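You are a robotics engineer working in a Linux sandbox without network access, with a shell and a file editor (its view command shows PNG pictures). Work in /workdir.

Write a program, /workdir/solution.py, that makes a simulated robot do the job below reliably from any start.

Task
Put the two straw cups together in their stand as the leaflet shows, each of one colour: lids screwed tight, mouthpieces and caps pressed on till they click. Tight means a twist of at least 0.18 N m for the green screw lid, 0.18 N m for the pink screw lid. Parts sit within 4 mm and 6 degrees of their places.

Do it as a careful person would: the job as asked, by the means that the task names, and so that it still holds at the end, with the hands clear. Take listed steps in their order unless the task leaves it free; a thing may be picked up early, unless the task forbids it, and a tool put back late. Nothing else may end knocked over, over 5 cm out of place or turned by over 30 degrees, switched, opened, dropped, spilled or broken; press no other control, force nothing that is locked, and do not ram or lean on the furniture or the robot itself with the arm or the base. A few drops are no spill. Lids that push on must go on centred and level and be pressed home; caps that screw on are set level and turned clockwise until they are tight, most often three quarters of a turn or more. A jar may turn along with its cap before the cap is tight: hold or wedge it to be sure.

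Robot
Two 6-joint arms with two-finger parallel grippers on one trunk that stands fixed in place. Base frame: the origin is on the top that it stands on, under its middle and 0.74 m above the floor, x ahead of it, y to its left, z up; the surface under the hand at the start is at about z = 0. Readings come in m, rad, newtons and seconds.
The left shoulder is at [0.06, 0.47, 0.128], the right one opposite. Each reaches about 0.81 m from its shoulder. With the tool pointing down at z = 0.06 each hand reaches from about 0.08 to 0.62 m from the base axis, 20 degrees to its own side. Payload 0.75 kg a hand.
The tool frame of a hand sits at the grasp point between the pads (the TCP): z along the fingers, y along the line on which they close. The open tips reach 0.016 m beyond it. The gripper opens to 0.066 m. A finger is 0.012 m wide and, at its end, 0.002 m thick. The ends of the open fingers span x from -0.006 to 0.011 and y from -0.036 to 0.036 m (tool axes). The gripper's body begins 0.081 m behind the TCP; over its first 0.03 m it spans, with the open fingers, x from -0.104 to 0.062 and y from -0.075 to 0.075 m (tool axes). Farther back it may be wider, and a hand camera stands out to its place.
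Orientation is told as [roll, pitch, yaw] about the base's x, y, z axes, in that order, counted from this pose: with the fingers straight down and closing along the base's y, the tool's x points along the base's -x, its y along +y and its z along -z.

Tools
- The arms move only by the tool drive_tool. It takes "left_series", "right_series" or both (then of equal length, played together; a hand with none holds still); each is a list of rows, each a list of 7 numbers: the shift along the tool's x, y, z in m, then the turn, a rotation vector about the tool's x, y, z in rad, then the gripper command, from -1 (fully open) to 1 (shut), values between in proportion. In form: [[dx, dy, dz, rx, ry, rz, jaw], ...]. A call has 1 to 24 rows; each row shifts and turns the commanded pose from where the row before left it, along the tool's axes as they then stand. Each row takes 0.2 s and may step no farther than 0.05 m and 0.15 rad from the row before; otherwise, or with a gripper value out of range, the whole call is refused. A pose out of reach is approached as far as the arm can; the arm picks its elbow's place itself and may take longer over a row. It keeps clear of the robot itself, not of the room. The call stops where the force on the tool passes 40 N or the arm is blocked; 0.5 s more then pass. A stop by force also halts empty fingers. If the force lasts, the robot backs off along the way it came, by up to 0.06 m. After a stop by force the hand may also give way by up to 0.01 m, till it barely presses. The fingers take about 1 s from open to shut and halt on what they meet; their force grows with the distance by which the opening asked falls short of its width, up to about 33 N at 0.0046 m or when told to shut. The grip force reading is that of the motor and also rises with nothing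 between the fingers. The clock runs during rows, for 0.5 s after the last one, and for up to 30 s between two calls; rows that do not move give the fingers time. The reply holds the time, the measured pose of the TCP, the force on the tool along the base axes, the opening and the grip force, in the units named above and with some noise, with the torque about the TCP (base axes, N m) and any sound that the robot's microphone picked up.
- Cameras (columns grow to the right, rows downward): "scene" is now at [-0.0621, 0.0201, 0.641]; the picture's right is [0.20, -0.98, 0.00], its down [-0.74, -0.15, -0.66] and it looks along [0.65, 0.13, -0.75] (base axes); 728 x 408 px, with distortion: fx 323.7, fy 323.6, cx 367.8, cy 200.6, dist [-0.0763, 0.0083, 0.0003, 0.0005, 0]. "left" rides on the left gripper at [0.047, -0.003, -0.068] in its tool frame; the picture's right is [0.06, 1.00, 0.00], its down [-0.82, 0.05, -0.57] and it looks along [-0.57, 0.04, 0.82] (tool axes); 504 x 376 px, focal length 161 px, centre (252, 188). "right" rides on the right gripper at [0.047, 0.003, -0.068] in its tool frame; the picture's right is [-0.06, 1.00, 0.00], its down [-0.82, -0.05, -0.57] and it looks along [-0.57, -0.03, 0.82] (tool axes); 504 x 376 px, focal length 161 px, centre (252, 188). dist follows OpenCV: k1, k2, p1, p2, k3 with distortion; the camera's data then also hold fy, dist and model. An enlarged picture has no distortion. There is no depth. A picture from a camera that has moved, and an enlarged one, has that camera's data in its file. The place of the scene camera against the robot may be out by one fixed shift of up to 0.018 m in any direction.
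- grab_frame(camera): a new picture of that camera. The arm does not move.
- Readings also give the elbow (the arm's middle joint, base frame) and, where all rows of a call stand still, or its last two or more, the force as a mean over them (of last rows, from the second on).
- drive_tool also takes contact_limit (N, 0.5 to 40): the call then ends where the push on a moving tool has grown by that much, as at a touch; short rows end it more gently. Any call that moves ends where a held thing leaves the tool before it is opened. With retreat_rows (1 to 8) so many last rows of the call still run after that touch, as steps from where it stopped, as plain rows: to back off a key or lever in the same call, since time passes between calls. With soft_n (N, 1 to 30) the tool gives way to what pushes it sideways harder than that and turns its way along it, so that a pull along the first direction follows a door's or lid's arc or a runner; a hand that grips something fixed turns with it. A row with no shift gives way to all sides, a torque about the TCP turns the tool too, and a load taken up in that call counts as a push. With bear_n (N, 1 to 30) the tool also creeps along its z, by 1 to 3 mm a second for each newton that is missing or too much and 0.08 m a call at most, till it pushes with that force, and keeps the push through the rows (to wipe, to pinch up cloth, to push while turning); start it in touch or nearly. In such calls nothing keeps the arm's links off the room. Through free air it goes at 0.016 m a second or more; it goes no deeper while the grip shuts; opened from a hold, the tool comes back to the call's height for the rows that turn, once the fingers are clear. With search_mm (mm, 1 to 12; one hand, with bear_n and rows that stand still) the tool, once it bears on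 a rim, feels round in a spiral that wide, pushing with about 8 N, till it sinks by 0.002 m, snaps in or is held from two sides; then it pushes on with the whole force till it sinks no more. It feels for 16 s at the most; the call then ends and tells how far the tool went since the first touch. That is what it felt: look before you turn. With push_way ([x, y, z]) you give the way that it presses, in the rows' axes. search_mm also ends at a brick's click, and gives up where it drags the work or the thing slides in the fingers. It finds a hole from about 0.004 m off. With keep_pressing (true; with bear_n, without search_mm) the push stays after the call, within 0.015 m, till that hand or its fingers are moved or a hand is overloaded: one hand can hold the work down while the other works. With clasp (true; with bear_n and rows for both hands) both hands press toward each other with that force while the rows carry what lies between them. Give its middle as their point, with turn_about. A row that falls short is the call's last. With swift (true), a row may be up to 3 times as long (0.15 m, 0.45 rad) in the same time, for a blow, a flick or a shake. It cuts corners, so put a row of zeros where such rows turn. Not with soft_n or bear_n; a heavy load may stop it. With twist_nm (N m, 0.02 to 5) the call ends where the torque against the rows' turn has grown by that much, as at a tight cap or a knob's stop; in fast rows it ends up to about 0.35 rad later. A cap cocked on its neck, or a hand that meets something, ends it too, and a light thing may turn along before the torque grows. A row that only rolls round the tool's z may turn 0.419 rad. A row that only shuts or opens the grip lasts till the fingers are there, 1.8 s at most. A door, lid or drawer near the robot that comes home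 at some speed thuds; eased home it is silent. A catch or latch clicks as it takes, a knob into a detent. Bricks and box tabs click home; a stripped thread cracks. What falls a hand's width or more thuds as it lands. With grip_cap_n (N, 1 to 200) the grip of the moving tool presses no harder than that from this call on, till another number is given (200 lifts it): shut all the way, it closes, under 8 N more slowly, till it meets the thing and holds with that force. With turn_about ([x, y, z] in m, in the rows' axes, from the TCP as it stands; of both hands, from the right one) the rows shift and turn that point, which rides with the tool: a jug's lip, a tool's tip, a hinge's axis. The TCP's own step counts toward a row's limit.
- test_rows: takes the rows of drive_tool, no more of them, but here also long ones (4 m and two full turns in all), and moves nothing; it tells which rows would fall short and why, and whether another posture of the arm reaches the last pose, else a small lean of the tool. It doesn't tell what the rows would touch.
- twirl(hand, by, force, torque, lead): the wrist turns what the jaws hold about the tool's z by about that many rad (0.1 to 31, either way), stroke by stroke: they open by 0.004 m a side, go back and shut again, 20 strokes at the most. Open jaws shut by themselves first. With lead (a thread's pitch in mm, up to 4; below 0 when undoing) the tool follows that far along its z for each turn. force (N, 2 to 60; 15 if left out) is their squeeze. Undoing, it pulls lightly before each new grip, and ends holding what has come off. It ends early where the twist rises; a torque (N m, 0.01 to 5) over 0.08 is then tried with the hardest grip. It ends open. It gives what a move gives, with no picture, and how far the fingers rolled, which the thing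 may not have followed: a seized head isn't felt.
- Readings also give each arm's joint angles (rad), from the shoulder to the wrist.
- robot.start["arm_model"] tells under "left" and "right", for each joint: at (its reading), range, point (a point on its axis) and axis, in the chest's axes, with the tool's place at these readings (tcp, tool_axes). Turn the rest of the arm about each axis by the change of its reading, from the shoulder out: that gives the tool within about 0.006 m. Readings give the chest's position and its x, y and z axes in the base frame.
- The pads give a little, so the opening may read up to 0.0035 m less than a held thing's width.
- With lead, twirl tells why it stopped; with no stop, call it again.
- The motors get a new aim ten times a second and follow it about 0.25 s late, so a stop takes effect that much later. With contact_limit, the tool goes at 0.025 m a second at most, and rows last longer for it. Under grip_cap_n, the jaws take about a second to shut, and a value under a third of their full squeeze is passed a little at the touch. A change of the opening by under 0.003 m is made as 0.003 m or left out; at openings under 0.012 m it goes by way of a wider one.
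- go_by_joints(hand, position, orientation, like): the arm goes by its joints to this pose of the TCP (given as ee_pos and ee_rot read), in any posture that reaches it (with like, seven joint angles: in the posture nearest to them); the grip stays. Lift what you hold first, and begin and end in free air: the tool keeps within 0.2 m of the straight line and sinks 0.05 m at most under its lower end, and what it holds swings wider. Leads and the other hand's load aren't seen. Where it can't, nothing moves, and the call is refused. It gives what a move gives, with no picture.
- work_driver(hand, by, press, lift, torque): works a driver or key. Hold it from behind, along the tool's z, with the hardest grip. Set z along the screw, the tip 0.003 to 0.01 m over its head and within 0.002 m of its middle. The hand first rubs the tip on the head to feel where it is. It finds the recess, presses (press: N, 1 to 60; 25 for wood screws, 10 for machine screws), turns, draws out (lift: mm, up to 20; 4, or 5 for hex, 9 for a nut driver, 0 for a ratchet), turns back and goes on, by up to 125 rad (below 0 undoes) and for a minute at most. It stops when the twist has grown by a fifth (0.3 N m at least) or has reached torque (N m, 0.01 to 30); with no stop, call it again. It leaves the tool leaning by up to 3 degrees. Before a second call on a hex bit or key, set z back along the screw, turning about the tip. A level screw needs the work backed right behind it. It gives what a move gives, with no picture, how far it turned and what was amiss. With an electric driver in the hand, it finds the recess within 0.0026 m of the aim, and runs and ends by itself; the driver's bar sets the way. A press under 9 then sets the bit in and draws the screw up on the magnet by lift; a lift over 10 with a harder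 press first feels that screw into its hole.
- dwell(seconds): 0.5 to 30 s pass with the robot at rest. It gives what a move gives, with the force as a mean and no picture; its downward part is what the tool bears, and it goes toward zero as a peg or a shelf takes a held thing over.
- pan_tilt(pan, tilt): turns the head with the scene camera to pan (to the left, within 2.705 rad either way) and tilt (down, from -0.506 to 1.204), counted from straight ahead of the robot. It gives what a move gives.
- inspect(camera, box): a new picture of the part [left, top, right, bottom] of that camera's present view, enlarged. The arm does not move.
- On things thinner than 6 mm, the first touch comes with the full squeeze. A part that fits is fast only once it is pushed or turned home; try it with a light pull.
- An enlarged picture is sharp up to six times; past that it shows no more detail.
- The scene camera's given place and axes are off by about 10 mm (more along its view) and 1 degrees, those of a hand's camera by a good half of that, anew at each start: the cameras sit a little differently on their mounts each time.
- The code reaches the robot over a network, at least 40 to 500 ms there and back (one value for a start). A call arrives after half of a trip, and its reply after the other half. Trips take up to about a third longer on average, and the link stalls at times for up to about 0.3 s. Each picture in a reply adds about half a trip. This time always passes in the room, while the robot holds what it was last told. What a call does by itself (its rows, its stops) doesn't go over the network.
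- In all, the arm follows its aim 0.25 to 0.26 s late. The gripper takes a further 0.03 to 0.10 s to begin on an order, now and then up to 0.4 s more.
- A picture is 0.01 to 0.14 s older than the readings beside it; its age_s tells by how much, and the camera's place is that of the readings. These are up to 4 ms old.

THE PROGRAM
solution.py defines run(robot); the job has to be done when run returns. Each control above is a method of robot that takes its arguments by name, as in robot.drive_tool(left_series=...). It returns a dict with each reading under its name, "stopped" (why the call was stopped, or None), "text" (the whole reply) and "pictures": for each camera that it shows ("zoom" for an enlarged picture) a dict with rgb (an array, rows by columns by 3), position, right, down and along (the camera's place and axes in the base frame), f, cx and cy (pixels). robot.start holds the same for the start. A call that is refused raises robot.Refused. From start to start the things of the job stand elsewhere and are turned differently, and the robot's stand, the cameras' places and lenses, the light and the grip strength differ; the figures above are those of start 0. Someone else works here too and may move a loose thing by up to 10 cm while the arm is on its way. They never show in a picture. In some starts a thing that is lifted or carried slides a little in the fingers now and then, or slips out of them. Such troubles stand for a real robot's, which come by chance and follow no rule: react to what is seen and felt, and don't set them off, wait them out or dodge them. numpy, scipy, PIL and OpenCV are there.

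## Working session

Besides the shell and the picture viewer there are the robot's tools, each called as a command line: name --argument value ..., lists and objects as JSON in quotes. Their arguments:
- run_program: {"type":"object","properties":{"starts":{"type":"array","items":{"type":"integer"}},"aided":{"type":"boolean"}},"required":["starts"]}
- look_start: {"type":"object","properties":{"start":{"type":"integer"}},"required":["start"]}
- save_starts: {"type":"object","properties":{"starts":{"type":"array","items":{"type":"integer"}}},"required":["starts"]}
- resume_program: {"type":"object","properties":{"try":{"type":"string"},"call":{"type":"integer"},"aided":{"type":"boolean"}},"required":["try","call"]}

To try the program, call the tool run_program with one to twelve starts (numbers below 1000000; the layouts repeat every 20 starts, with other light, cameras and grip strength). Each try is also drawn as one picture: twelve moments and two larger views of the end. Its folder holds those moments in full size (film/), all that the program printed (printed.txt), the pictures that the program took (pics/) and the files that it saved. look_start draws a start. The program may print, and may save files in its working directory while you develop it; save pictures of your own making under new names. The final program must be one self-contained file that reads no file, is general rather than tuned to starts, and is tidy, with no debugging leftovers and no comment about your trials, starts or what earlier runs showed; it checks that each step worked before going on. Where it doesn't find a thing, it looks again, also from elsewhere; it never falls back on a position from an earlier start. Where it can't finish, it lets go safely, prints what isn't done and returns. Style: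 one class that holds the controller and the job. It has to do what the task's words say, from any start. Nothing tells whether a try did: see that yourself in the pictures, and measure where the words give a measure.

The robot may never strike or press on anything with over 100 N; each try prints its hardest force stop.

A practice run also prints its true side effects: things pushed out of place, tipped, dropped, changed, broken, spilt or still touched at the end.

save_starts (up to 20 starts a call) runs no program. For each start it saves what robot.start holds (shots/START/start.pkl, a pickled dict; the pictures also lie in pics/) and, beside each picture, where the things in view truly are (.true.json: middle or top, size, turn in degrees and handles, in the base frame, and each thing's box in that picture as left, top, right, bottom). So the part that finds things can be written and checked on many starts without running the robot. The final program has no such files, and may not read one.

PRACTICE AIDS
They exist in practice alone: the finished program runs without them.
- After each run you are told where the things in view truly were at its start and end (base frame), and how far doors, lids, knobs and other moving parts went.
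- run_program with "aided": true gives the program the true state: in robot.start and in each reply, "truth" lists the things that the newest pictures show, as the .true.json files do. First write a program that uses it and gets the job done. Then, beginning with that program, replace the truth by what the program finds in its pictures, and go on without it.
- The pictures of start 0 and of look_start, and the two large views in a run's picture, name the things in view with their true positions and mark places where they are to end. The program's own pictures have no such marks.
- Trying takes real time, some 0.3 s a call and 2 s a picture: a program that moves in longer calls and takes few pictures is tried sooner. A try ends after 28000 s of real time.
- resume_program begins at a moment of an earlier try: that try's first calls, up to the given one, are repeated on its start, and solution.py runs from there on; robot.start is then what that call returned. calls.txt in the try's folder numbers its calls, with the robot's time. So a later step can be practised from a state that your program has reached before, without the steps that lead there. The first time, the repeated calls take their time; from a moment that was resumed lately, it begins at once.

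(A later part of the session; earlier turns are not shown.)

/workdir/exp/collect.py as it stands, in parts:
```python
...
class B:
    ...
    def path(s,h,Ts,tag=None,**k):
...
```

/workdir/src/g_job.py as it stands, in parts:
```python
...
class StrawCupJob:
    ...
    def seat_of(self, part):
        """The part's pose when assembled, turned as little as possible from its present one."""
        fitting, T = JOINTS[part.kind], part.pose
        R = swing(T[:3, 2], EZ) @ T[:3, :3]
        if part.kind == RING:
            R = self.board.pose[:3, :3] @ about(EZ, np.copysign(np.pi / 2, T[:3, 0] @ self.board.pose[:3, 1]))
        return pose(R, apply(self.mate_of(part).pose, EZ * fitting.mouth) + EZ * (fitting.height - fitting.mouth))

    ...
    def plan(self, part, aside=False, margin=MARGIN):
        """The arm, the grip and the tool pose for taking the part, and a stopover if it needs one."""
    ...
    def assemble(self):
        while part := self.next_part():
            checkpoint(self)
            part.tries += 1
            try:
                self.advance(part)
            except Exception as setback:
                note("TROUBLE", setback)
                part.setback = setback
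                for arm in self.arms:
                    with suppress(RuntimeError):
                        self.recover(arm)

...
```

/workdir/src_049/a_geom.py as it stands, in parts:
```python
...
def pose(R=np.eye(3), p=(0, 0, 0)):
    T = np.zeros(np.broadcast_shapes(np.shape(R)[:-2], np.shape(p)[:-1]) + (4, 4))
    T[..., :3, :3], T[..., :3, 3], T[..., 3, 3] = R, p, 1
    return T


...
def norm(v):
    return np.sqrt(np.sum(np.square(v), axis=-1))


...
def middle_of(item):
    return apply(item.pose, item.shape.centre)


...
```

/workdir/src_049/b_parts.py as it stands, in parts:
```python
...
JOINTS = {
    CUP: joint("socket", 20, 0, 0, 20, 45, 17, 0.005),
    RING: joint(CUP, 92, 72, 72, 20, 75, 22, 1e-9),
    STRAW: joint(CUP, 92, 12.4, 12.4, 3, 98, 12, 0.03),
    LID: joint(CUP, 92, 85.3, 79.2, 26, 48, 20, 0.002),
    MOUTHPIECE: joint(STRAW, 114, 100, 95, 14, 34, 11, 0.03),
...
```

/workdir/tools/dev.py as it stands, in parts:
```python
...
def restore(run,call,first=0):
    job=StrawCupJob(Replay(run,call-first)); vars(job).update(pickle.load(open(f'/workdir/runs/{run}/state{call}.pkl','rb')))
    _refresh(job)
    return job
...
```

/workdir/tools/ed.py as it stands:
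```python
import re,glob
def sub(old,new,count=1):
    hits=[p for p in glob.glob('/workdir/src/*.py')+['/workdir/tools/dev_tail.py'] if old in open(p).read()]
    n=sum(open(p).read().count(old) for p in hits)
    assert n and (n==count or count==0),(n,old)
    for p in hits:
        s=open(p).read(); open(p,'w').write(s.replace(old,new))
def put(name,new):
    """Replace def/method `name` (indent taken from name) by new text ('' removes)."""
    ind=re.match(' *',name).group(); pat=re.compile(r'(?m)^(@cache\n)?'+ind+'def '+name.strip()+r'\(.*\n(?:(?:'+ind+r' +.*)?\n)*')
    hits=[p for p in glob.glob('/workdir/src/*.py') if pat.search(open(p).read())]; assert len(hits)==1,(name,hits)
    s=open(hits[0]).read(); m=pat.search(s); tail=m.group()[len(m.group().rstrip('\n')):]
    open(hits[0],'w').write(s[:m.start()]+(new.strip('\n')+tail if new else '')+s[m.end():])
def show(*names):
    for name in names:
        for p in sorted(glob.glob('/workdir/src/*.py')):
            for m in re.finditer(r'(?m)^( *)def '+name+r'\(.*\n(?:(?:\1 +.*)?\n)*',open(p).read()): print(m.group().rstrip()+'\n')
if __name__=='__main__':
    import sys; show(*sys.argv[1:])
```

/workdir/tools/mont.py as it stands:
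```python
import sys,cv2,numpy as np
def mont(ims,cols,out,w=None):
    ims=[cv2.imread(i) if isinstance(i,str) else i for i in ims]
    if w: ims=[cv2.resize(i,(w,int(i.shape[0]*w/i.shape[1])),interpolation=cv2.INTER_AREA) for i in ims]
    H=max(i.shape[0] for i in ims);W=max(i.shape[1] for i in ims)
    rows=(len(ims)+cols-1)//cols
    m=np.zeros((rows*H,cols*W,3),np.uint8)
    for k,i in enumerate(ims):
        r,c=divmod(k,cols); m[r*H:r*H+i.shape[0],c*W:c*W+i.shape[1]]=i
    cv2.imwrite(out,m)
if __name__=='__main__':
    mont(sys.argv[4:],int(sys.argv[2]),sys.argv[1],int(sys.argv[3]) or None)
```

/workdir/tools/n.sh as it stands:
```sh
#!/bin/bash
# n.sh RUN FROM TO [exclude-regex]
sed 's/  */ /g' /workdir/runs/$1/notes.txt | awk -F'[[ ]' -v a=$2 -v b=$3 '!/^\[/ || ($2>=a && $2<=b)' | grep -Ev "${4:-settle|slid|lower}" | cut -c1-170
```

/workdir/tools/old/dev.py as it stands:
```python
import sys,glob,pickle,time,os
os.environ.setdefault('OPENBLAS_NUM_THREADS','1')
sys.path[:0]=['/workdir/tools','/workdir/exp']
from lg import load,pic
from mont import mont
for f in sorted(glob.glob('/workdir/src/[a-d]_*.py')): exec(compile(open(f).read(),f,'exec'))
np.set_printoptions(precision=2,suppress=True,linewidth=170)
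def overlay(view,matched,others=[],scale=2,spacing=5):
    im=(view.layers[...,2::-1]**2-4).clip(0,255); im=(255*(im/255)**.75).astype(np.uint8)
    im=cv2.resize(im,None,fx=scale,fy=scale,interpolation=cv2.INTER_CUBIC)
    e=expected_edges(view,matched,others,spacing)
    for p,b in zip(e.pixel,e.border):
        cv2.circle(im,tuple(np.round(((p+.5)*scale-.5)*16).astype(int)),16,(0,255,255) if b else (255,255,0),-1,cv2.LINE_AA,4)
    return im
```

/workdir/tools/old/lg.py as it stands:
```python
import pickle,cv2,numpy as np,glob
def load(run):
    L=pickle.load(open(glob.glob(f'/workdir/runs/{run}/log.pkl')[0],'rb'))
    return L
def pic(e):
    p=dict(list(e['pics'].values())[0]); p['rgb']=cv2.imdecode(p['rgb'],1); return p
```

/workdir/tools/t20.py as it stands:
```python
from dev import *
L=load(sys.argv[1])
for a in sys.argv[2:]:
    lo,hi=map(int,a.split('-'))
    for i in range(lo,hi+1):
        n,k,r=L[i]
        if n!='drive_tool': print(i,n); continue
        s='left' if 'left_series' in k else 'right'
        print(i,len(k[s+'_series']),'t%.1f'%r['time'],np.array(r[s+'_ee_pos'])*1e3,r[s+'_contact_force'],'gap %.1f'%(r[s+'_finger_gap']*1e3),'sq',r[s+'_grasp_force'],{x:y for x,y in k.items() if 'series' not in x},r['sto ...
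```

View /workdir/pics/x1.png

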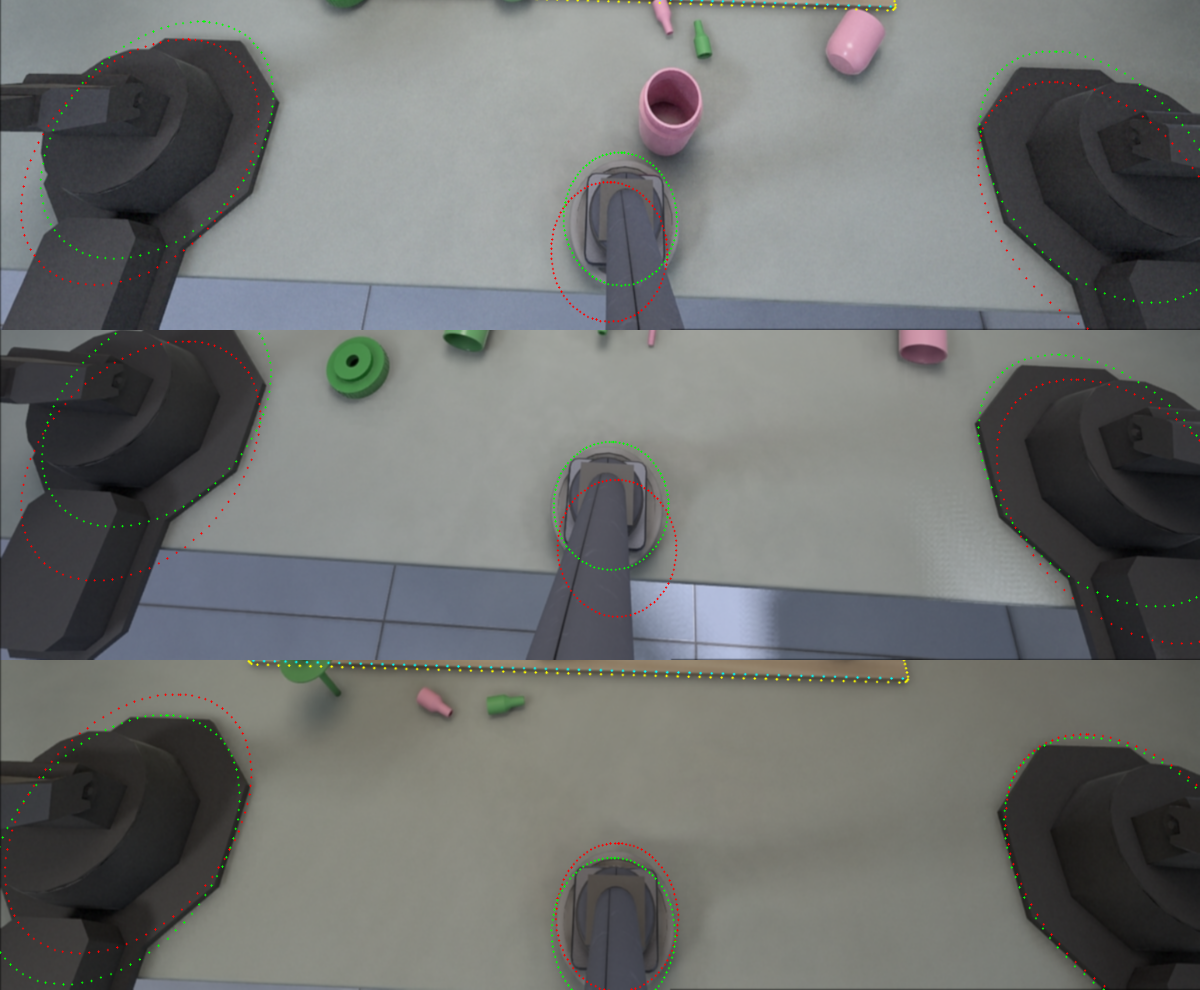

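```bash
cd /workdir/tools; cat > t44.py <<'E'
from dev import *
import dev
for d in sorted(glob.glob('/workdir/runs/'+sys.argv[1])):
    run=os.path.basename(d)
    st=min(int(os.path.basename(p)[5:-4]) for p in glob.glob(f'{d}/state*.pkl'))
    j=restore(run,st); out=[]
    for p in j.parts:
        if p.pose is None: p.pose=pose(); out.append('?')
        else:
            m=middle_of(p)
            near=min(norm(m[:2]-f.pose[:2,3])-r for f,r in zip(j.frame,(.056,.116,.116)))<.13
            if near:
                dev.note=lambda tag,*a: tag=='plan' and out.append(f'{p.colour[0]}{p.kind.split()[-1][:3]}:{a[2]:.1f}'+('S' if a[9] else ''))
                if not j.plan(p): out.append('NONE '+p.name)
        p.pose=j.seat_of(p); p.pose[2,3]-=JOINTS[p.kind].travel; p.done=True
    print(run,*out,flush=True)
E
(timeout 560 python3 t44.py '036_*' > /tmp/a.txt 2>&1 &) ; timeout 560 python3 t44.py '0[34]9_*' 2>&1; cat /tmp/a.txt
```

```text
039_start210 glid:0.0 pmou:1.9
039_start211 pcup:0.0
039_start212 gstr:0.0
039_start213 gcup:0.0 pcup:0.0 gstr:0.0 plid:0.0 ? gcap:0.6
039_start214 glid:0.0 pcap:0.6
039_start215
039_start216 pstr:0.1 glid:0.0 pmou:1.0
039_start217 glid:0.0 gcap:1.6 pcap:0.6
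039_start218 pcup:0.0 glid:0.0
039_start219 gcup:0.6 pstr:0.0
049_start310 glid:0.0 pmou:1.8
049_start311 pcup:0.0
049_start312 gstr:0.0
049_start313 gcup:0.0 pcup:0.0 gstr:0.0 plid:0.0 ? gcap:0.6
049_start314 glid:0.0 pcap:0.7
049_start315
049_start316 pstr:0.1 glid:0.0 pmou:1.0
049_start317 glid:0.0 gcap:1.6 pcap:0.6
049_start318 pcup:0.0 glid:0.0
049_start319 gcup:0.6 pstr:0.0
036_start200 glid:0.0
036_start201 gcup:0.0 pcap:0.6
036_start202 gcup:0.6 pcap:0.7
036_start203 pcup:0.0
036_start204 gcup:0.0
036_start205 glid:0.0
036_start206 gstr:0.4 glid:0.0
036_start207 plid:0.0
036_start208 gcup:0.0 pcup:0.6
036_start209 pcup:0.8 pcap:1.0
```

```bash
cd /workdir/tools; python3 - <<'E'
from ed import *
sub('''                part.setback = setback
''','''                print(f"Setback: {setback}.")
                part.setback = setback
''')
E
cd ..; grep -c 'Setback: ' src/g_job.py; ./build.py
```

```text
1
2128 lines
```

run_program --starts '[418,318,438,404,401,405,411,412,416,406]' --aided true

```text
start 418: the program ran to its end; ended at 1343 s after 908 calls; force stops 0; side effects: none; picture: runs/053_start418/film.png
truly, at the start (base frame, m): green cup middle [0.278, 0.218, 0.055], turned -102.0 degrees; green handle ring middle [0.509, 0.381, 0.024], turned -72.0 degrees; green valve straw middle [0.509, 0.231, 0.021], turned -90.0 degrees; pink cup middle [0.092, -0.042, 0.046], turned -89.0 degrees; pink handle ring middle [0.438, -0.235, 0.039], turned -90.0 degrees; pink valve straw middle [0.383, -0.127, 0.027], turned 123.0 degrees; green screw lid middle [0.233, 0.325, 0.023], turned 154.0 degrees; green mouthpiece middle [0.182, -0.084, 0.008], turned 99.0 degrees; green dust cap middle [0.24, 0.131, 0.031], turned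 -76.0 degrees; pink screw lid middle [0.275, -0.24, 0.023], turned -90.0 degrees; pink mouthpiece middle [0.205, -0.044, 0.008], turned -69.0 degrees; pink dust cap middle [0.175, -0.246, 0.022], turned 141.0 degrees; white cup stand middle [0.36, 0.05, 0.024], turned -90.0 degrees; straw cup board middle [0.36, 0.05, 0.044], turned -90.0 degrees; straw cup leaflet middle [0.639, 0.068, 0.133], turned -91.0 degrees
truly, at the end (base frame, m): green cup middle [0.358, 0.118, 0.065], turned -101.0 degrees; green handle ring middle [0.358, 0.118, 0.074], turned -90.0 degrees; pink cup middle [0.358, -0.019, 0.065], turned -123.0 degrees; pink handle ring middle [0.359, -0.018, 0.074], turned -89.0 degrees; green screw lid middle [0.358, 0.118, 0.111], turned -44.0 degrees; green dust cap middle [0.358, 0.118, 0.145], turned 92.0 degrees; pink screw lid middle [0.358, -0.019, 0.111], turned 90.0 degrees; pink dust cap middle [0.358, -0.019, 0.145], turned -93.0 degrees; yellow t-shirt middle [0.335, 0.668, 0.032], its own corners (two of the hem, then the upper outer ends) [[0.34, 0.589, 0.001], [0.332, 0.661, 0.001], [0.434, 0.717, 0.001], [0.259, 0.613, 0.001]], the middle of its top edge [0.358, 0.752, 0.005], 21% lying open
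Setback: the green screw lid has slipped out.

start 318: the program ran to its end; ended at 1004 s after 701 calls; force stops 11, the hardest at 41 N; side effects: none; picture: runs/053_start318/film.png
truly, at the start (base frame, m): green cup middle [0.278, 0.218, 0.055], turned -102.0 degrees; green handle ring middle [0.509, 0.381, 0.024], turned -72.0 degrees; green valve straw middle [0.509, 0.231, 0.021], turned -90.0 degrees; pink cup middle [0.092, -0.042, 0.046], turned -89.0 degrees; pink handle ring middle [0.438, -0.235, 0.039], turned -90.0 degrees; pink valve straw middle [0.383, -0.127, 0.027], turned 123.0 degrees; green screw lid middle [0.233, 0.325, 0.023], turned 154.0 degrees; green mouthpiece middle [0.182, -0.084, 0.008], turned 99.0 degrees; green dust cap middle [0.24, 0.131, 0.031], turned -76.0 degrees; pink screw lid middle [0.275, -0.24, 0.023], turned -90.0 degrees; pink mouthpiece middle [0.205, -0.044, 0.008], turned -69.0 degrees; pink dust cap middle [0.175, -0.246, 0.022], turned 141.0 degrees; white cup stand middle [0.36, 0.05, 0.024], turned -90.0 degrees; straw cup board middle [0.36, 0.05, 0.044], turned -90.0 degrees; straw cup leaflet middle [0.639, 0.068, 0.133], turned -91.0 degrees
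truly, at the end (base frame, m): green cup middle [0.359, 0.119, 0.065], turned -96.0 degrees; green handle ring middle [0.359, 0.119, 0.074], turned -91.0 degrees; pink cup middle [0.359, -0.017, 0.065], turned -119.0 degrees; pink handle ring middle [0.359, -0.018, 0.074], turned -90.0 degrees; pink valve straw middle [0.091, 0.118, 0.018], turned 24.0 degrees; green screw lid middle [0.359, 0.119, 0.111], turned -46.0 degrees; green mouthpiece middle [0.358, 0.118, 0.146], turned -158.0 degrees; green dust cap middle [0.359, 0.119, 0.145], turned 32.0 degrees; pink screw lid middle [0.275, -0.24, 0.023], turned -90.0 degrees; pink mouthpiece middle [0.204, -0.043, 0.008], turned -73.0 degrees; pink dust cap middle [0.175, -0.246, 0.022], turned 141.0 degrees; yellow t-shirt middle [0.335, 0.668, 0.032], its own corners (two of the hem, then the upper outer ends) [[0.34, 0.589, 0.001], [0.332, 0.661, 0.001], [0.434, 0.717, 0.001], [0.259, 0.613, 0.001]], the middle of its top edge [0.358, 0.752, 0.005], 21% lying open
Setback: the pink valve straw isn't where it should be.
Setback: the pink valve straw isn't where it should be.
Setback: the pink valve straw isn't where it should be.
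Setback: the pink valve straw isn't where it should be.
Setback: the pink valve straw isn't where it should be.
Setback: the pink valve straw isn't where it should be.
Setback: the pink valve straw isn't where it should be.
Setback: the pink valve straw has turned in the fingers.
Setback: stopped in row 6 (right hand): the force on the tool passed its limit at 40 N (the readings are from after the stop); the commanded pose is now the measured one.
Setback: stopped in row 5 (right hand): the force on the tool passed its limit at 40 N (the readings are from after the stop); the commanded pose is now the measured one.
Setback: stopped in row 6 (right hand): the force on the tool passed its limit at 40 N (the readings are from after the stop); the commanded pose is now the measured one.
Not done: the pink valve straw (stopped in row 6 (right hand): the force on the tool passed its limit at 40 N (the readings are from after the stop); the commanded pose is now the measured one).
Not done: the pink screw lid (not begun).
Not done: the pink mouthpiece (not begun).
Not done: the pink dust cap (not begun).

start 438: the program ran to its end; ended at 1285 s after 946 calls; force stops 0; side effects: none; picture: runs/053_start438/film.png
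truly, at the start (base frame, m): green cup middle [0.278, 0.218, 0.055], turned -102.0 degrees; green handle ring middle [0.509, 0.381, 0.024], turned -72.0 degrees; green valve straw middle [0.509, 0.231, 0.021], turned -90.0 degrees; pink cup middle [0.092, -0.042, 0.046], turned -89.0 degrees; pink handle ring middle [0.438, -0.235, 0.039], turned -90.0 degrees; pink valve straw middle [0.383, -0.127, 0.027], turned 123.0 degrees; green screw lid middle [0.233, 0.325, 0.023], turned 154.0 degrees; green mouthpiece middle [0.182, -0.084, 0.008], turned 99.0 degrees; green dust cap middle [0.24, 0.131, 0.031], turned -76.0 degrees; pink screw lid middle [0.275, -0.24, 0.023], turned -90.0 degrees; pink mouthpiece middle [0.205, -0.044, 0.008], turned -69.0 degrees; pink dust cap middle [0.175, -0.246, 0.022], turned 141.0 degrees; white cup stand middle [0.36, 0.05, 0.024], turned -90.0 degrees; straw cup board middle [0.36, 0.05, 0.044], turned -90.0 degrees; straw cup leaflet middle [0.639, 0.068, 0.133], turned -91.0 degrees
truly, at the end (base frame, m): green cup middle [0.358, 0.118, 0.065], turned -98.0 degrees; green handle ring middle [0.358, 0.119, 0.074], turned -90.0 degrees; pink cup middle [0.358, -0.017, 0.065], turned -118.0 degrees; pink handle ring middle [0.36, -0.017, 0.074], turned -89.0 degrees; green screw lid middle [0.358, 0.118, 0.111], turned -40.0 degrees; green dust cap middle [0.358, 0.118, 0.145], turned 92.0 degrees; pink screw lid middle [0.358, -0.017, 0.111], turned 93.0 degrees; pink dust cap middle [0.358, -0.017, 0.145], turned -97.0 degrees; yellow t-shirt middle [0.335, 0.668, 0.032], its own corners (two of the hem, then the upper outer ends) [[0.34, 0.589, 0.001], [0.332, 0.661, 0.001], [0.434, 0.717, 0.001], [0.259, 0.613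, 0.001]], the middle of its top edge [0.358, 0.752, 0.005], 21% lying open

start 404: the program ran to its end; ended at 1067 s after 901 calls; force stops 0; side effects: none; picture: runs/053_start404/film.png
truly, at the start (base frame, m): green cup middle [0.127, 0.084, 0.046], turned 166.0 degrees; green handle ring middle [0.394, 0.351, 0.028], turned -120.0 degrees; green valve straw middle [0.475, 0.227, 0.024], turned -75.0 degrees; pink cup middle [0.463, -0.036, 0.055], turned 121.0 degrees; pink handle ring middle [0.438, -0.285, 0.039], turned -90.0 degrees; pink valve straw middle [0.162, -0.205, 0.057], turned 94.0 degrees; green screw lid middle [0.275, 0.29, 0.023], turned -90.0 degrees; green mouthpiece middle [0.476, -0.125, 0.017], turned -65.0 degrees; green dust cap middle [0.526, 0.322, 0.025], turned -36.0 degrees; pink screw lid middle [0.275, -0.29, 0.023], turned -90.0 degrees; pink mouthpiece middle [0.26, 0.028, 0.017], turned -2.0 degrees; pink dust cap middle [0.224, -0.026, 0.031], turned -68.0 degrees; white cup stand middle [0.36, 0.0, 0.024], turned -90.0 degrees; straw cup board middle [0.36, 0.0, 0.044], turned -90.0 degrees; straw cup leaflet middle [0.637, 0.003, 0.133], turned -90.0 degrees
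truly, at the end (base frame, m): green cup middle [0.359, 0.069, 0.065], turned -158.0 degrees; green handle ring middle [0.359, 0.069, 0.074], turned -90.0 degrees; pink cup middle [0.358, -0.068, 0.065], turned 129.0 degrees; pink handle ring middle [0.359, -0.068, 0.074], turned -90.0 degrees; green screw lid middle [0.359, 0.069, 0.111], turned 72.0 degrees; green dust cap middle [0.359, 0.069, 0.145], turned 76.0 degrees; pink screw lid middle [0.358, -0.068, 0.111], turned 95.0 degrees; pink dust cap middle [0.358, -0.068, 0.145], turned -71.0 degrees; yellow t-shirt middle [0.336, 0.618, 0.032], its own corners (two of the hem, then the upper outer ends) [[0.34, 0.539, 0.001], [0.332, 0.611, 0.001], [0.434, 0.667, 0.001], [0.259, 0.563, 0.001]], the middle of its top edge [0.359, 0.702, 0.005], 21% lying open

start 401: the program ran to its end; ended at 1085 s after 880 calls; force stops 0; side effects: none; picture: runs/053_start401/film.png
truly, at the start (base frame, m): green cup middle [0.115, 0.27, 0.046], turned 154.0 degrees; green handle ring middle [0.298, 0.379, 0.033], turned 167.0 degrees; green valve straw middle [0.273, 0.29, 0.027], turned -33.0 degrees; pink cup middle [0.211, 0.153, 0.055], turned -170.0 degrees; pink handle ring middle [0.388, -0.235, 0.039], turned -90.0 degrees; pink valve straw middle [0.488, -0.218, 0.057], turned 110.0 degrees; green screw lid middle [0.187, 0.035, 0.023], turned -75.0 degrees; green mouthpiece middle [0.211, 0.222, 0.017], turned -75.0 degrees; green dust cap middle [0.498, 0.395, 0.022], turned -19.0 degrees; pink screw lid middle [0.225, -0.24, 0.023], turned -90.0 degrees; pink mouthpiece middle [0.235, -0.07, 0.017], turned -59.0 degrees; pink dust cap middle [0.145, -0.091, 0.022], turned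 -18.0 degrees; white cup stand middle [0.31, 0.05, 0.024], turned -90.0 degrees; straw cup board middle [0.31, 0.05, 0.044], turned -90.0 degrees; straw cup leaflet middle [0.59, 0.08, 0.133], turned -89.0 degrees; yellow t-shirt middle [0.285, 0.668, 0.032], its own corners (two of the hem, then the upper outer ends) [[0.29, 0.589, 0.001], [0.282, 0.661, 0.001], [0.384, 0.717, 0.001], [0.209, 0.613, 0.001]], the middle of its top edge [0.308, 0.752, 0.005], 21% lying open
truly, at the end (base frame, m): green cup middle [0.31, 0.119, 0.065], turned 170.0 degrees; green handle ring middle [0.31, 0.118, 0.074], turned 89.0 degrees; pink cup middle [0.309, -0.017, 0.065], turned -167.0 degrees; pink handle ring middle [0.309, -0.017, 0.074], turned -90.0 degrees; green screw lid middle [0.31, 0.119, 0.111], turned 116.0 degrees; green dust cap middle [0.31, 0.119, 0.145], turned -44.0 degrees; pink screw lid middle [0.309, -0.017, 0.111], turned -1.0 degrees; pink dust cap middle [0.309, -0.017, 0.145], turned -89.0 degrees; yellow t-shirt middle [0.285, 0.668, 0.032], its own corners (two of the hem, then the upper outer ends) [[0.29, 0.589, 0.001], [0.282, 0.661, 0.001], [0.384, 0.717, 0.001], [0.209, 0.613, 0.001]], the middle of its top edge [0.308, 0.752, 0.005], 21% lying open

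start 405: the program ran to its end; ended at 1233 s after 1004 calls; force stops 1, the hardest at 40 N; side effects: none; picture: runs/053_start405/film.png
truly, at the start (base frame, m): green cup middle [0.256, 0.002, 0.055], turned 38.0 degrees; green handle ring middle [0.459, 0.324, 0.028], turned 4.0 degrees; green valve straw middle [0.195, 0.217, 0.057], turned 178.0 degrees; pink cup middle [0.479, 0.003, 0.055], turned -170.0 degrees; pink handle ring middle [0.438, -0.185, 0.039], turned -90.0 degrees; pink valve straw middle [0.215, 0.114, 0.057], turned -175.0 degrees; green screw lid middle [0.09, 0.262, 0.014], turned 139.0 degrees; green mouthpiece middle [0.461, 0.164, 0.017], turned 122.0 degrees; green dust cap middle [0.302, 0.329, 0.031], turned 26.0 degrees; pink screw lid middle [0.275, -0.19, 0.023], turned -90.0 degrees; pink mouthpiece middle [0.179, -0.064, 0.008], turned -88.0 degrees; pink dust cap middle [0.325, -0.118, 0.031], turned -76.0 degrees; white cup stand middle [0.36, 0.1, 0.024], turned -90.0 degrees; straw cup board middle [0.36, 0.1, 0.044], turned -90.0 degrees; straw cup leaflet middle [0.637, 0.11, 0.133], turned -92.0 degrees
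truly, at the end (base frame, m): green cup middle [0.36, 0.171, 0.065], turned 57.0 degrees; green handle ring middle [0.361, 0.171, 0.074], turned -92.0 degrees; pink cup middle [0.358, 0.034, 0.065], turned 22.0 degrees; pink handle ring middle [0.358, 0.034, 0.074], turned 90.0 degrees; green screw lid middle [0.36, 0.171, 0.111], turned -15.0 degrees; green dust cap middle [0.36, 0.172, 0.145], turned 65.0 degrees; pink screw lid middle [0.358, 0.034, 0.111], turned -94.0 degrees; pink dust cap middle [0.358, 0.034, 0.145], turned -129.0 degrees; yellow t-shirt middle [0.335, 0.718, 0.032], its own corners (two of the hem, then the upper outer ends) [[0.34, 0.639, 0.001], [0.332, 0.711, 0.001], [0.434, 0.767, 0.001], [0.258, 0.663, 0.001]], the middle of its top edge [0.358, 0.802, 0.005], 21% lying open
Setback: the pink handles aren't where they should be.
Setback: the pink handles aren't where they should be.

start 411: the program ran to its end; ended at 1074 s after 890 calls; force stops 0; side effects: none; picture: runs/053_start411/film.png
truly, at the start (base frame, m): green cup middle [0.26, 0.138, 0.055], turned -4.0 degrees; green handle ring middle [0.532, 0.299, 0.024], turned -80.0 degrees; green valve straw middle [0.198, 0.012, 0.057], turned -4.0 degrees; pink cup middle [0.103, -0.045, 0.046], turned 116.0 degrees; pink handle ring middle [0.438, -0.285, 0.039], turned -90.0 degrees; pink valve straw middle [0.452, -0.053, 0.027], turned 43.0 degrees; green screw lid middle [0.381, 0.336, 0.023], turned -78.0 degrees; green mouthpiece middle [0.181, 0.189, 0.008], turned -66.0 degrees; green dust cap middle [0.456, 0.118, 0.031], turned 37.0 degrees; pink screw lid middle [0.275, -0.29, 0.023], turned -90.0 degrees; pink mouthpiece middle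 [0.19, 0.258, 0.008], turned 0.0 degrees; pink dust cap middle [0.191, -0.257, 0.022], turned -31.0 degrees; white cup stand middle [0.36, 0.0, 0.024], turned -90.0 degrees; straw cup board middle [0.36, 0.0, 0.044], turned -90.0 degrees; straw cup leaflet middle [0.641, -0.006, 0.133], turned -89.0 degrees
truly, at the end (base frame, m): green cup middle [0.36, 0.07, 0.065], turned -1.0 degrees; green handle ring middle [0.358, 0.07, 0.074], turned -90.0 degrees; green valve straw middle [0.359, 0.07, 0.088], turned 20.0 degrees; pink cup middle [0.359, -0.069, 0.065], turned 79.0 degrees; pink handle ring middle [0.358, -0.069, 0.074], turned -90.0 degrees; pink valve straw middle [0.358, -0.068, 0.088], turned 162.0 degrees; green screw lid middle [0.36, 0.07, 0.111], turned 64.0 degrees; green mouthpiece middle [0.359, 0.07, 0.146], turned 23.0 degrees; green dust cap middle [0.36, 0.07, 0.145], turned 70.0 degrees; pink screw lid middle [0.359, -0.069, 0.111], turned 90.0 degrees; pink mouthpiece middle [0.358, -0.068, 0.147], turned 76.0 degrees; pink dust cap middle [0.359, -0.069, 0.145], turned -100.0 degrees; yellow t-shirt middle [0.336, 0.618, 0.032], its own corners (two of the hem, then the upper outer ends) [[0.34, 0.539, 0.001], [0.332, 0.611, 0.001], [0.434, 0.667, 0.001], [0.259, 0.563, 0.001]], the middle of its top edge [0.359, 0.702, 0.005], 21% lying open

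start 412: the program ran to its end; ended at 1213 s after 862 calls; force stops 0; side effects: none; picture: runs/053_start412/film.png
truly, at the start (base frame, m): green cup middle [0.351, 0.23, 0.055], turned 63.0 degrees; green handle ring middle [0.495, 0.425, 0.016], turned -6.0 degrees; green valve straw middle [0.196, 0.304, 0.057], turned 53.0 degrees; pink cup middle [0.464, 0.094, 0.055], turned 93.0 degrees; pink handle ring middle [0.438, -0.235, 0.039], turned -90.0 degrees; pink valve straw middle [0.37, -0.116, 0.027], turned 29.0 degrees; green screw lid middle [0.306, 0.329, 0.023], turned -45.0 degrees; green mouthpiece middle [0.188, 0.119, 0.008], turned 10.0 degrees; green dust cap middle [0.263, 0.062, 0.031], turned 13.0 degrees; pink screw lid middle [0.275, -0.24, 0.023], turned -90.0 degrees; pink mouthpiece middle [0.185, 0.193, 0.008], turned -28.0 degrees; pink dust cap middle [0.523, -0.244, 0.022], turned -12.0 degrees; white cup stand middle [0.36, 0.05, 0.024], turned -90.0 degrees; straw cup board middle [0.36, 0.05, 0.044], turned -90.0 degrees; straw cup leaflet middle [0.641, 0.063, 0.133], turned -91.0 degrees
truly, at the end (base frame, m): green cup middle [0.359, 0.118, 0.065], turned 59.0 degrees; green handle ring middle [0.361, 0.118, 0.074], turned -91.0 degrees; pink cup middle [0.359, -0.019, 0.065], turned 83.0 degrees; pink handle ring middle [0.359, -0.019, 0.074], turned -90.0 degrees; green screw lid middle [0.359, 0.118, 0.111], turned 113.0 degrees; green dust cap middle [0.359, 0.118, 0.145], turned 19.0 degrees; pink screw lid middle [0.359, -0.019, 0.111], turned 90.0 degrees; pink dust cap middle [0.359, -0.019, 0.145], turned -77.0 degrees; yellow t-shirt middle [0.335, 0.668, 0.032], its own corners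 (two of the hem, then the upper outer ends) [[0.34, 0.589, 0.001], [0.332, 0.661, 0.001], [0.434, 0.717, 0.001], [0.259, 0.613, 0.001]], the middle of its top edge [0.358, 0.752, 0.005], 21% lying open

start 416: the program ran to its end; ended at 1368 s after 893 calls; force stops 0; side effects: none; picture: runs/053_start416/film.png
truly, at the start (base frame, m): green cup middle [0.25, 0.222, 0.055], turned -49.0 degrees; green handle ring middle [0.326, 0.423, 0.028], turned -70.0 degrees; green valve straw middle [0.463, 0.196, 0.018], turned -32.0 degrees; pink cup middle [0.536, -0.215, 0.046], turned 14.0 degrees; pink handle ring middle [0.388, -0.235, 0.039], turned -90.0 degrees; pink valve straw middle [0.192, -0.329, 0.057], turned -161.0 degrees; green screw lid middle [0.116, 0.288, 0.014], turned -105.0 degrees; green mouthpiece middle [0.451, 0.126, 0.012], turned -46.0 degrees; green dust cap middle [0.468, 0.384, 0.025], turned 30.0 degrees; pink screw lid middle [0.225, -0.24, 0.023], turned -90.0 degrees; pink mouthpiece middle [0.161, 0.046, 0.011], turned 146.0 degrees; pink dust cap middle [0.233, 0.069, 0.031], turned 6.0 degrees; white cup stand middle [0.31, 0.05, 0.024], turned -90.0 degrees; straw cup board middle [0.31, 0.05, 0.044], turned -90.0 degrees; straw cup leaflet middle [0.585, 0.05, 0.133], turned -90.0 degrees
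truly, at the end (base frame, m): green cup middle [0.308, 0.117, 0.065], turned -51.0 degrees; green handle ring middle [0.308, 0.117, 0.074], turned 90.0 degrees; pink cup middle [0.308, -0.02, 0.065], turned 69.0 degrees; pink handle ring middle [0.308, -0.02, 0.074], turned -90.0 degrees; green screw lid middle [0.308, 0.117, 0.111], turned 89.0 degrees; green dust cap middle [0.308, 0.117, 0.145], turned 31.0 degrees; pink screw lid middle [0.308, -0.02, 0.111], turned 3.0 degrees; pink dust cap middle [0.308, -0.02, 0.145], turned -104.0 degrees; yellow t-shirt middle [0.285, 0.668, 0.032], its own corners (two of the hem, then the upper outer ends) [[0.29, 0.589, 0.001], [0.282, 0.661, 0.001], [0.384, 0.717, 0.001], [0.209, 0.613, 0.001]], the middle of its top edge [0.308, 0.752, 0.005], 21% lying open

start 406: the program ran to its end; ended at 1151 s after 879 calls; force stops 0; side effects: none; picture: runs/053_start406/film.png
truly, at the start (base frame, m): green cup middle [0.259, 0.003, 0.055], turned -22.0 degrees; green handle ring middle [0.451, 0.439, 0.019], turned -171.0 degrees; green valve straw middle [0.265, 0.375, 0.027], turned 8.0 degrees; pink cup middle [0.25, -0.095, 0.055], turned -135.0 degrees; pink handle ring middle [0.438, -0.185, 0.039], turned -90.0 degrees; pink valve straw middle [0.498, 0.006, 0.021], turned 24.0 degrees; green screw lid middle [0.1, 0.269, 0.014], turned 164.0 degrees; green mouthpiece middle [0.484, 0.234, 0.017], turned 40.0 degrees; green dust cap middle [0.366, 0.27, 0.031], turned 113.0 degrees; pink screw lid middle [0.275, -0.19, 0.023], turned -90.0 degrees; pink mouthpiece middle [0.458, 0.05, 0.017], turned -40.0 degrees; pink dust cap middle [0.423, -0.337, 0.022], turned 143.0 degrees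; white cup stand middle [0.36, 0.1, 0.024], turned -90.0 degrees; straw cup board middle [0.36, 0.1, 0.044], turned -90.0 degrees; straw cup leaflet middle [0.635, 0.1, 0.133], turned -90.0 degrees
truly, at the end (base frame, m): green cup middle [0.356, 0.168, 0.065], turned 0.0 degrees; green handle ring middle [0.356, 0.167, 0.074], turned 91.0 degrees; pink cup middle [0.357, 0.033, 0.065], turned -142.0 degrees; pink handle ring middle [0.356, 0.033, 0.074], turned -90.0 degrees; green screw lid middle [0.356, 0.168, 0.111], turned 39.0 degrees; green dust cap middle [0.356, 0.168, 0.145], turned 76.0 degrees; pink screw lid middle [0.357, 0.033, 0.111], turned 90.0 degrees; pink dust cap middle [0.357, 0.033, 0.145], turned 12.0 degrees; yellow t-shirt middle [0.336, 0.718, 0.032], its own corners (two of the hem, then the upper outer ends) [[0.34, 0.639, 0.001], [0.332, 0.711, 0.001], [0.434, 0.767, 0.001], [0.259, 0.663, 0.001]], the middle of its top edge [0.359, 0.802, 0.005], 21% lying open
```

```bash
cd /workdir; python3 tools/end.py '053_*' | cut -c1-130; grep -n "plan pink valve" runs/053_start318/notes.txt | head -3 | cut -c1-60
```

```text
053_start318 t 1001.8 yaw [-1.0, 0.0] BAD p.straw[-269  135  -70]t75 p.lid[ -85 -223  -88]t0 p.mouth[-156  -26 -138]t90 p.cap[-185
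     [326 o72] plan pink valve straw left 6.15 1.60 2.40 inf tilt 37.55 100.00 (STOPOVER [0.12 0.18 0. ] 75.00) 7.0
     [338 o75] put down pink valve straw [117.04 143.39 18.29]
     [367 o81] TROUBLE the pink valve straw isn't where it should be
     [371 o84] TROUBLE the pink valve straw isn't where it should be
     [375 o87] TROUBLE the pink valve straw isn't where it should be
     [375 o87] put down pink valve straw [116.52 72.34 38.41]
     [383 o90] TROUBLE the pink valve straw isn't where it should be
     [383 o90] put down pink valve straw [116.52 72.34 38.41]
     [391 o93] TROUBLE the pink valve straw isn't where it should be
     [391 o93] put down pink valve straw [116.52 72.34 38.41]
     [398 o96] TROUBLE the pink valve straw isn't where it should be
     [398 o96] put down pink valve straw [116.52 72.34 38.41]
     [404 o99] TROUBLE the pink valve straw isn't where it should be
     [404 o99] put down pink valve straw [116.52 72.34 38.41]
     [410 o102] TROUBLE the pink valve straw has turned in the fingers
     [410 o102] put down pink valve straw [116.52 72.34 38.41]
     [413 o103] put down pink valve straw [116.52 72.34 36.41]
     [415 o103] TROUBLE stopped in row 6 (right hand): the force on the tool passed its limit at 40 N (the readings
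     [415 o103] put down pink valve straw [116.52 72.34 38.41]
     [418 o104] put down pink valve straw [116.52 72.34 36.41]
     [420 o104] TROUBLE stopped in row 5 (right hand): the force on the tool passed its limit at 40 N (the readings
     [420 o104] put down pink valve straw [116.52 72.34 38.41]
     [423 o105] put down pink valve straw [116.52 72.34 36.41]
     [425 o105] TROUBLE stopped in row 6 (right hand): the force on the tool passed its limit at 40 N (the readings
     [425 o105] put down pink valve straw [116.52 72.34 38.41]
053_start401 t 1083.5 yaw [-1.0, 0.0] OK
053_start404 t 1065.3 yaw [0.0, 0.0] OK
     [810 o186] plan pink dust cap left 5.68 2.00 2.05 inf tilt 20.06 90.00 (STOPOVER [0.16 0.02 0.02] 90.00) 55.00
     [820 o189] put down pink dust cap [173.73 -3.15 41.26]
053_start405 t 1230.8 yaw [-1.0, 1.0] OK
     [618 o127] TROUBLE the pink handles aren't where they should be
     [660 o133] TROUBLE the pink handles aren't where they should be
053_start406 t 1148.8 yaw [1.0, 0.0] OK
053_start411 t 1071.7 yaw [0.0, 0.0] OK
053_start412 t 1209.2 yaw [-1.0, 0.0] OK
053_start416 t 1364.0 yaw [0.0, 0.0] OK
053_start418 t 1339.0 yaw [0.0, 1.0] OK
     [326 o72] plan pink valve straw right 5.06 1.20 1.39 inf tilt 22.79 100.00 (STOPOVER [ 0.1 -0.08 0. ] 75.00) 7
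     [336 o75] put down pink valve straw [ 102.26 -138.25 28.1 ]
     [401 o95] TROUBLE the green screw lid has slipped out
053_start438 t 1281.9 yaw [0.0, 1.0] OK
     [309 o72] plan pink valve straw left 6.05 1.60 2.35 inf tilt 37.58 100.00 (STOPOVER [0.12 0.18 0. ] 75.00) 7.0
     [319 o75] put down pink valve straw [119.11 136.75 24.66]
287:[326 o72] plan pink valve straw left 6.15 1.60 2.40 inf 
312:[353 o76] plan pink valve straw right 0.44 0.00 0.08 0.3
```

```bash
cd /workdir; tools/n.sh 053_start318 353 450 'settle' | cut -c1-150 | head -120; cd tools; python3 t20.py 053_start318 356-378 410-420 | cut -c1-130; python3 mont.py ../pics/x1.png 3 500 ../runs/053_start318/o07[89]* ../runs/053_start318/o08[0-4]* ../runs/053_start318/o10[23]*
```

```text
[353 o75] stand [-0.15 -0.07 -0. -0. -0. -0.02]
[353 o75] found pink valve straw [114.1 115.95 18.52] 74.04 True 0.93 0.01 1.00
[353 o76] plan pink valve straw right 0.44 0.00 0.08 0.36 tilt 25.57 50.00 10.00 23.00 0
[356 o78] measure [ 0.17 -0.75 1.26 0.13 0.08 -0.06] pink valve straw 0.92 118 0.93 44 
[356 o78] rival [115.81 78.8 36.76] 125.71 -39.10 48.60
[356 o78] pick moved [ 0.26 -0.25 -0.86 0.74 0.11 0.23] 11.58 10.91
[357 o78] slid [-2.68 1.69 2.08 0.45 0.48 -0.2 ]
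[358 o78] slid [-2.32 2.3 2.2 0.62 0.67 -0.23]
[361 o78] gripped 7.20 10.00 17.70
[362 o78] slid [-1.4 1.61 8.91 1.03 0.39 0.09]
[363 o79] measure [-0.77 -0.29 0.99 0.11 0.14 0.01] pink valve straw 1.00 9 1.00 9 
[363 o79] in hand [ 0.91 0.11 -0.66 0.32 -0.7 0.52] 12.99
[367 o79] WIDER pink valve straw 0.06 51 0.46 54
[367 o81] measure [ 0.38 -2.48 0.95 0.24 0.22 -0.39] pink valve straw 0.07 28 0.67 36 
[367 o81] TROUBLE the pink valve straw isn't where it should be
[367 o81] checkpoint 520.50
[368 o82] measure [ 0.11 -0.23 -0.45 -0.33 0.01 -0.21] pink valve straw 0.00 2 0.55 11 
[368 o82] in hand [ -3.8 2.98 6.53 -9.95 -16.44 -9.59] 6.99
[371 o82] WIDER pink valve straw 0.08 48 0.37 63
[371 o84] measure [ 0.07 -1.93 0.42 0.11 -0.25 -0.09] pink valve straw 0.12 50 0.39 57 
[371 o84] TROUBLE the pink valve straw isn't where it should be
[371 o84] checkpoint 526.30
[372 o85] measure [ 0.47 -1.44 1.16 -0.2 -0.19 -0.02] pink valve straw 0.67 3 0.36 11 
[372 o85] in hand [ -3.38 4.22 6.06 -12.62 -15.12 -13.79] 6.65
[375 o85] WIDER pink valve straw 0.09 45 0.34 64
[375 o87] measure [ 0.15 -2.14 1.69 0.09 -0.17 0.1 ] pink valve straw 0.07 43 0.33 64 
[375 o87] TROUBLE the pink valve straw isn't where it should be
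[375 o87] put down pink valve straw [116.52 72.34 38.41]
[378 o87] checkpoint 543.20
[379 o87] WIDER pink valve straw 0.29 7 0.67 9
[379 o88] measure [ 0.21 0.34 0.41 0.02 -0.01 0.09] pink valve straw 0.00 3 1.00 3 
[379 o88] in hand [-14.99 7.05 4.42 -10.55 4.03 -19.67] 1.48
[383 o88] WIDER pink valve straw 0.02 43 0.35 57
[383 o90] measure [ 0.54 -1.1 4.58 -0.5 -0.66 0.78] pink valve straw 0.02 42 0.37 54 
[383 o90] TROUBLE the pink valve straw isn't where it should be
[383 o90] put down pink valve straw [116.52 72.34 38.41]
[386 o90] checkpoint 564.50
[387 o90] WIDER pink valve straw 0.00 6 0.33 3
[387 o91] measure [ 0.4 0.01 0.37 0.02 -0.04 -0.02] pink valve straw 1.00 3 0.46 13 
[387 o91] in hand [-20.41 -0.43 4.9 -5.32 19.84 -4.69] 2.89
[391 o91] WIDER pink valve straw 0.05 43 0.37 71
[391 o93] measure [-0.53 -2.5 5.81 -0.28 -0.6 0.02] pink valve straw 0.02 42 0.40 68 
[391 o93] TROUBLE the pink valve straw isn't where it should be
[391 o93] put down pink valve straw [116.52 72.34 38.41]
[394 o93] checkpoint 585.10
[395 o94] measure [ 0.25 0. 0.26 0.01 -0.02 -0.01] pink valve straw 0.75 4 0.40 10 
[395 o94] in hand [-23.02 1.94 6.28 -5.04 26.77 -6.88] 7.98
[398 o94] WIDER pink valve straw 0.11 35 0.44 16
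[398 o96] measure [-0.28 -0.32 0.24 0.12 -0.01 -0.18] pink valve straw 0.09 35 0.71 14 
[398 o96] TROUBLE the pink valve straw isn't where it should be
[398 o96] put down pink valve straw [116.52 72.34 38.41]
[400 o96] checkpoint 600.40
[401 o97] measure [-0.1 -0. -0.07 -0.01 0.01 0.01] pink valve straw 0.60 5 0.00 0 
[401 o97] in hand [-21.1 6.48 4.82 -0.36 30.21 -11.02] 15.14
[404 o97] WIDER pink valve straw 0.05 37 0.16 38
[404 o99] measure [-0.93 -0.62 -0.11 0.17 -0.33 -0.19] pink valve straw 0.49 59 0.40 48 
[404 o99] TROUBLE the pink valve straw isn't where it should be
[404 o99] put down pink valve straw [116.52 72.34 38.41]
[406 o99] checkpoint 615.70
[407 o100] measure [ 0.13 0.36 0.68 0.06 -0.03 0.06] pink valve straw 1.00 24 0.69 16 
[407 o100] in hand [ 5.57 3.7 -0.16 20.12 24.78 -5.2 ] 2.36
[410 o100] WIDER pink valve straw 0.43 82 0.42 59
[410 o102] measure [ 0.16 0.2 0.08 -0.37 -0.04 -0.1 ] pink valve straw 1.00 80 0.73 37 
[410 o102] off pink valve straw [ -1.07 1.06 103.01] 27.59 9.78 mate [ 0.64 -67.92 19.45] 0.18
[410 o102] TROUBLE the pink valve straw has turned in the fingers
[410 o102] put down pink valve straw [116.52 72.34 38.41]
[412 o102] checkpoint 631.30
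[413 o103] measure [ 0.21 0.21 1.74 -0.02 -0.03 0.15] pink valve straw 1.00 24 1.00 7 
[413 o103] in hand [ -0.23 -1.6 -11.13 11.99 46.7 -25.79] 9.63
[413 o103] put down pink valve straw [116.52 72.34 36.41]
[415 o103] TROUBLE stopped in row 6 (right hand): the force on the tool passed its limit at 40 N (the readings are from after the stop); the commanded
[415 o103] put down pink valve straw [116.52 72.34 38.41]
[417 o103] checkpoint 638.80
[418 o104] measure [ 0.84 0.27 1.71 -0. -0.08 0.12] pink valve straw 1.00 23 1.00 7 
[418 o104] in hand [ -0.78 -1.31 -11.04 12.07 47.34 -24.37] 8.60
[418 o104] put down pink valve straw [116.52 72.34 36.41]
[420 o104] TROUBLE stopped in row 5 (right hand): the force on the tool passed its limit at 40 N (the readings are from after the stop); the commanded
[420 o104] put down pink valve straw [116.52 72.34 38.41]
[422 o104] checkpoint 646.60
[423 o105] measure [ 0.36 -0.11 1.42 0. -0.01 0.07] pink valve straw 0.96 25 0.80 5 
[423 o105] in hand [ -1.61 -1.01 -10.78 11.82 49.25 -25.17] 12.11
[423 o105] put down pink valve straw [116.52 72.34 36.41]
[425 o105] TROUBLE stopped in row 6 (right hand): the force on the tool passed its limit at 40 N (the readings are from after the stop); the commanded
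[425 o105] put down pink valve straw [116.52 72.34 38.41]
[427 o105] slid [ 1.39 -2.32 -10.05 -1.02 -0.25 -0.43]
[429 o105] slid [ 3.02 -1.13 0.02 0.02 -0.27 0.05]
[429 o105] checkpoint 658.40
[434 o105] stand [-0.18 -0.09 -0. -0. 0. -0.05]
[434 o105] found pink valve straw [107.18 106.29 18.38] 74.38 True 0.93 0.01 1.00
[434 o106] plan green screw lid left 0.00 0.00 0.00 0.00 tilt 0.50 0.00 37.80 50.80 0
[437 o108] measure [0.33 0.28 0.02 0.01 0.13 0.04] green screw lid 0.95 118 0.89 82 
[437 o108] pick moved [ 0.19 0.16 -0.21 0.36 -0.34 0.01] 22.05 22.07
[438 o108] slid [ 0.13 0.91 -0.82 0.2 -0.19 -0.2 ]
[439 o108] slid [ 0.74 0.3 -1.14 -0.09 0.18 0.05]
[447 o108] gripped 36.00 37.80 17.70
[448 o108] slid [ 1.07 -0.44 2.24 -0.05 -0.27 0.25]
[449 o109] measure [ 0.41 -0.2 0.18 -0.03 0.11 0.08] green screw lid 0.87 92 0.88 67 
[449 o109] in hand [ 0.92 0.14 -0.24 0.42 0.26 -0.09] 0.78
356 grab_frame
357 6 t504.8 [101.6  81.1  55.2] [0.1, -4.6, 1.4] gap 23.2 sq 0.1 {} None None
358 6 t506.7 [99.2 86.8 41.6] [-1.7, -6.3, 1.2] gap 23.2 sq 0.0 {} None None
359 2 t508.0 [95.1 90.6 40.8] [0.2, -6.7, -0.2] gap 23.2 sq 0.1 {} None None
360 2 t509.1 [95.3 91.2 40. ] [-0.6, -7.3, -0.2] gap 23.2 sq 0.1 {} None None
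361 3 t511.2 [94.3 92.8 39.7] [0.1, -2.8, 0.7] gap 7.2 sq 17.7 {'grip_cap_n': 12} None None
362 7 t513.3 [94.7 91.3 80.8] [-0.3, 0.9, -4.1] gap 7.2 sq 17.5 {} None None
363 inspect
364 14 t517.2 [237.4  56.9 195.9] [-5.1, -7.0, -3.4] gap 8.0 sq 11.3 {} None None
365 13 t520.5 [363.8 -17.3 238.5] [1.1, 0.8, 2.6] gap 8.0 sq 11.5 {} None None
366 inspect
367 inspect
368 inspect
369 9 t526.3 [365.9 -27.1 236. ] [7.8, 5.2, -1.0] gap 8.0 sq 11.3 {} None None
370 inspect
371 inspect
372 inspect
373 5 t530.8 [364.8 -26.8 239.4] [-7.4, -5.2, -2.4] gap 8.0 sq 12.0 {} None None
374 inspect
375 inspect
376 16 t537.3 [218.   55.4 182.5] [5.9, 8.5, 0.5] gap 8.0 sq 11.8 {} None None
377 16 t541.2 [101.1  92.6 105.9] [1.8, -0.2, 12.2] gap 8.0 sq 12.6 {} None None
378 9 t543.2 [107.4  97.1  95. ] [0.4, -1.4, 0.8] gap 8.4 sq 9.8 {} stopped in row 7 (right hand): the force on the tool passed it
410 inspect
411 22 t629.5 [93.6 90.7 93.1] [0.4, 0.7, 7.9] gap 8.0 sq 11.0 {} None None
412 8 t631.3 [109.4  94.7  87.7] [-0.2, 0.6, 6.1] gap 8.8 sq 13.6 {} stopped in row 6 (right hand): the force on the tool passed i
413 inspect
414 4 t633.4 [92.4 89.9 90.1] [-1.0, -3.6, -1.1] gap 8.0 sq 11.1 {} None None
415 8 t635.2 [104.   92.2  87.2] [1.2, -2.3, 2.3] gap 8.4 sq 12.0 {} stopped in row 6 (right hand): the force on the tool passed i
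416 4 t636.8 [98.  90.6 89.2] [0.3, -9.3, 0.7] gap 8.0 sq 11.5 {} None None
417 8 t638.8 [103.2  98.9  86.5] [0.4, -6.2, 3.3] gap 8.8 sq 10.3 {} stopped in row 7 (right hand): the force on the tool passed i
418 inspect
419 4 t641.4 [92.7 89.  85.6] [0.3, 0.3, -1.5] gap 8.0 sq 10.8 {} None None
420 8 t643.0 [100.2  90.5  84.5] [0.6, 1.7, 2.3] gap 8.0 sq 11.5 {} stopped in row 5 (right hand): the force on the tool passed it
```

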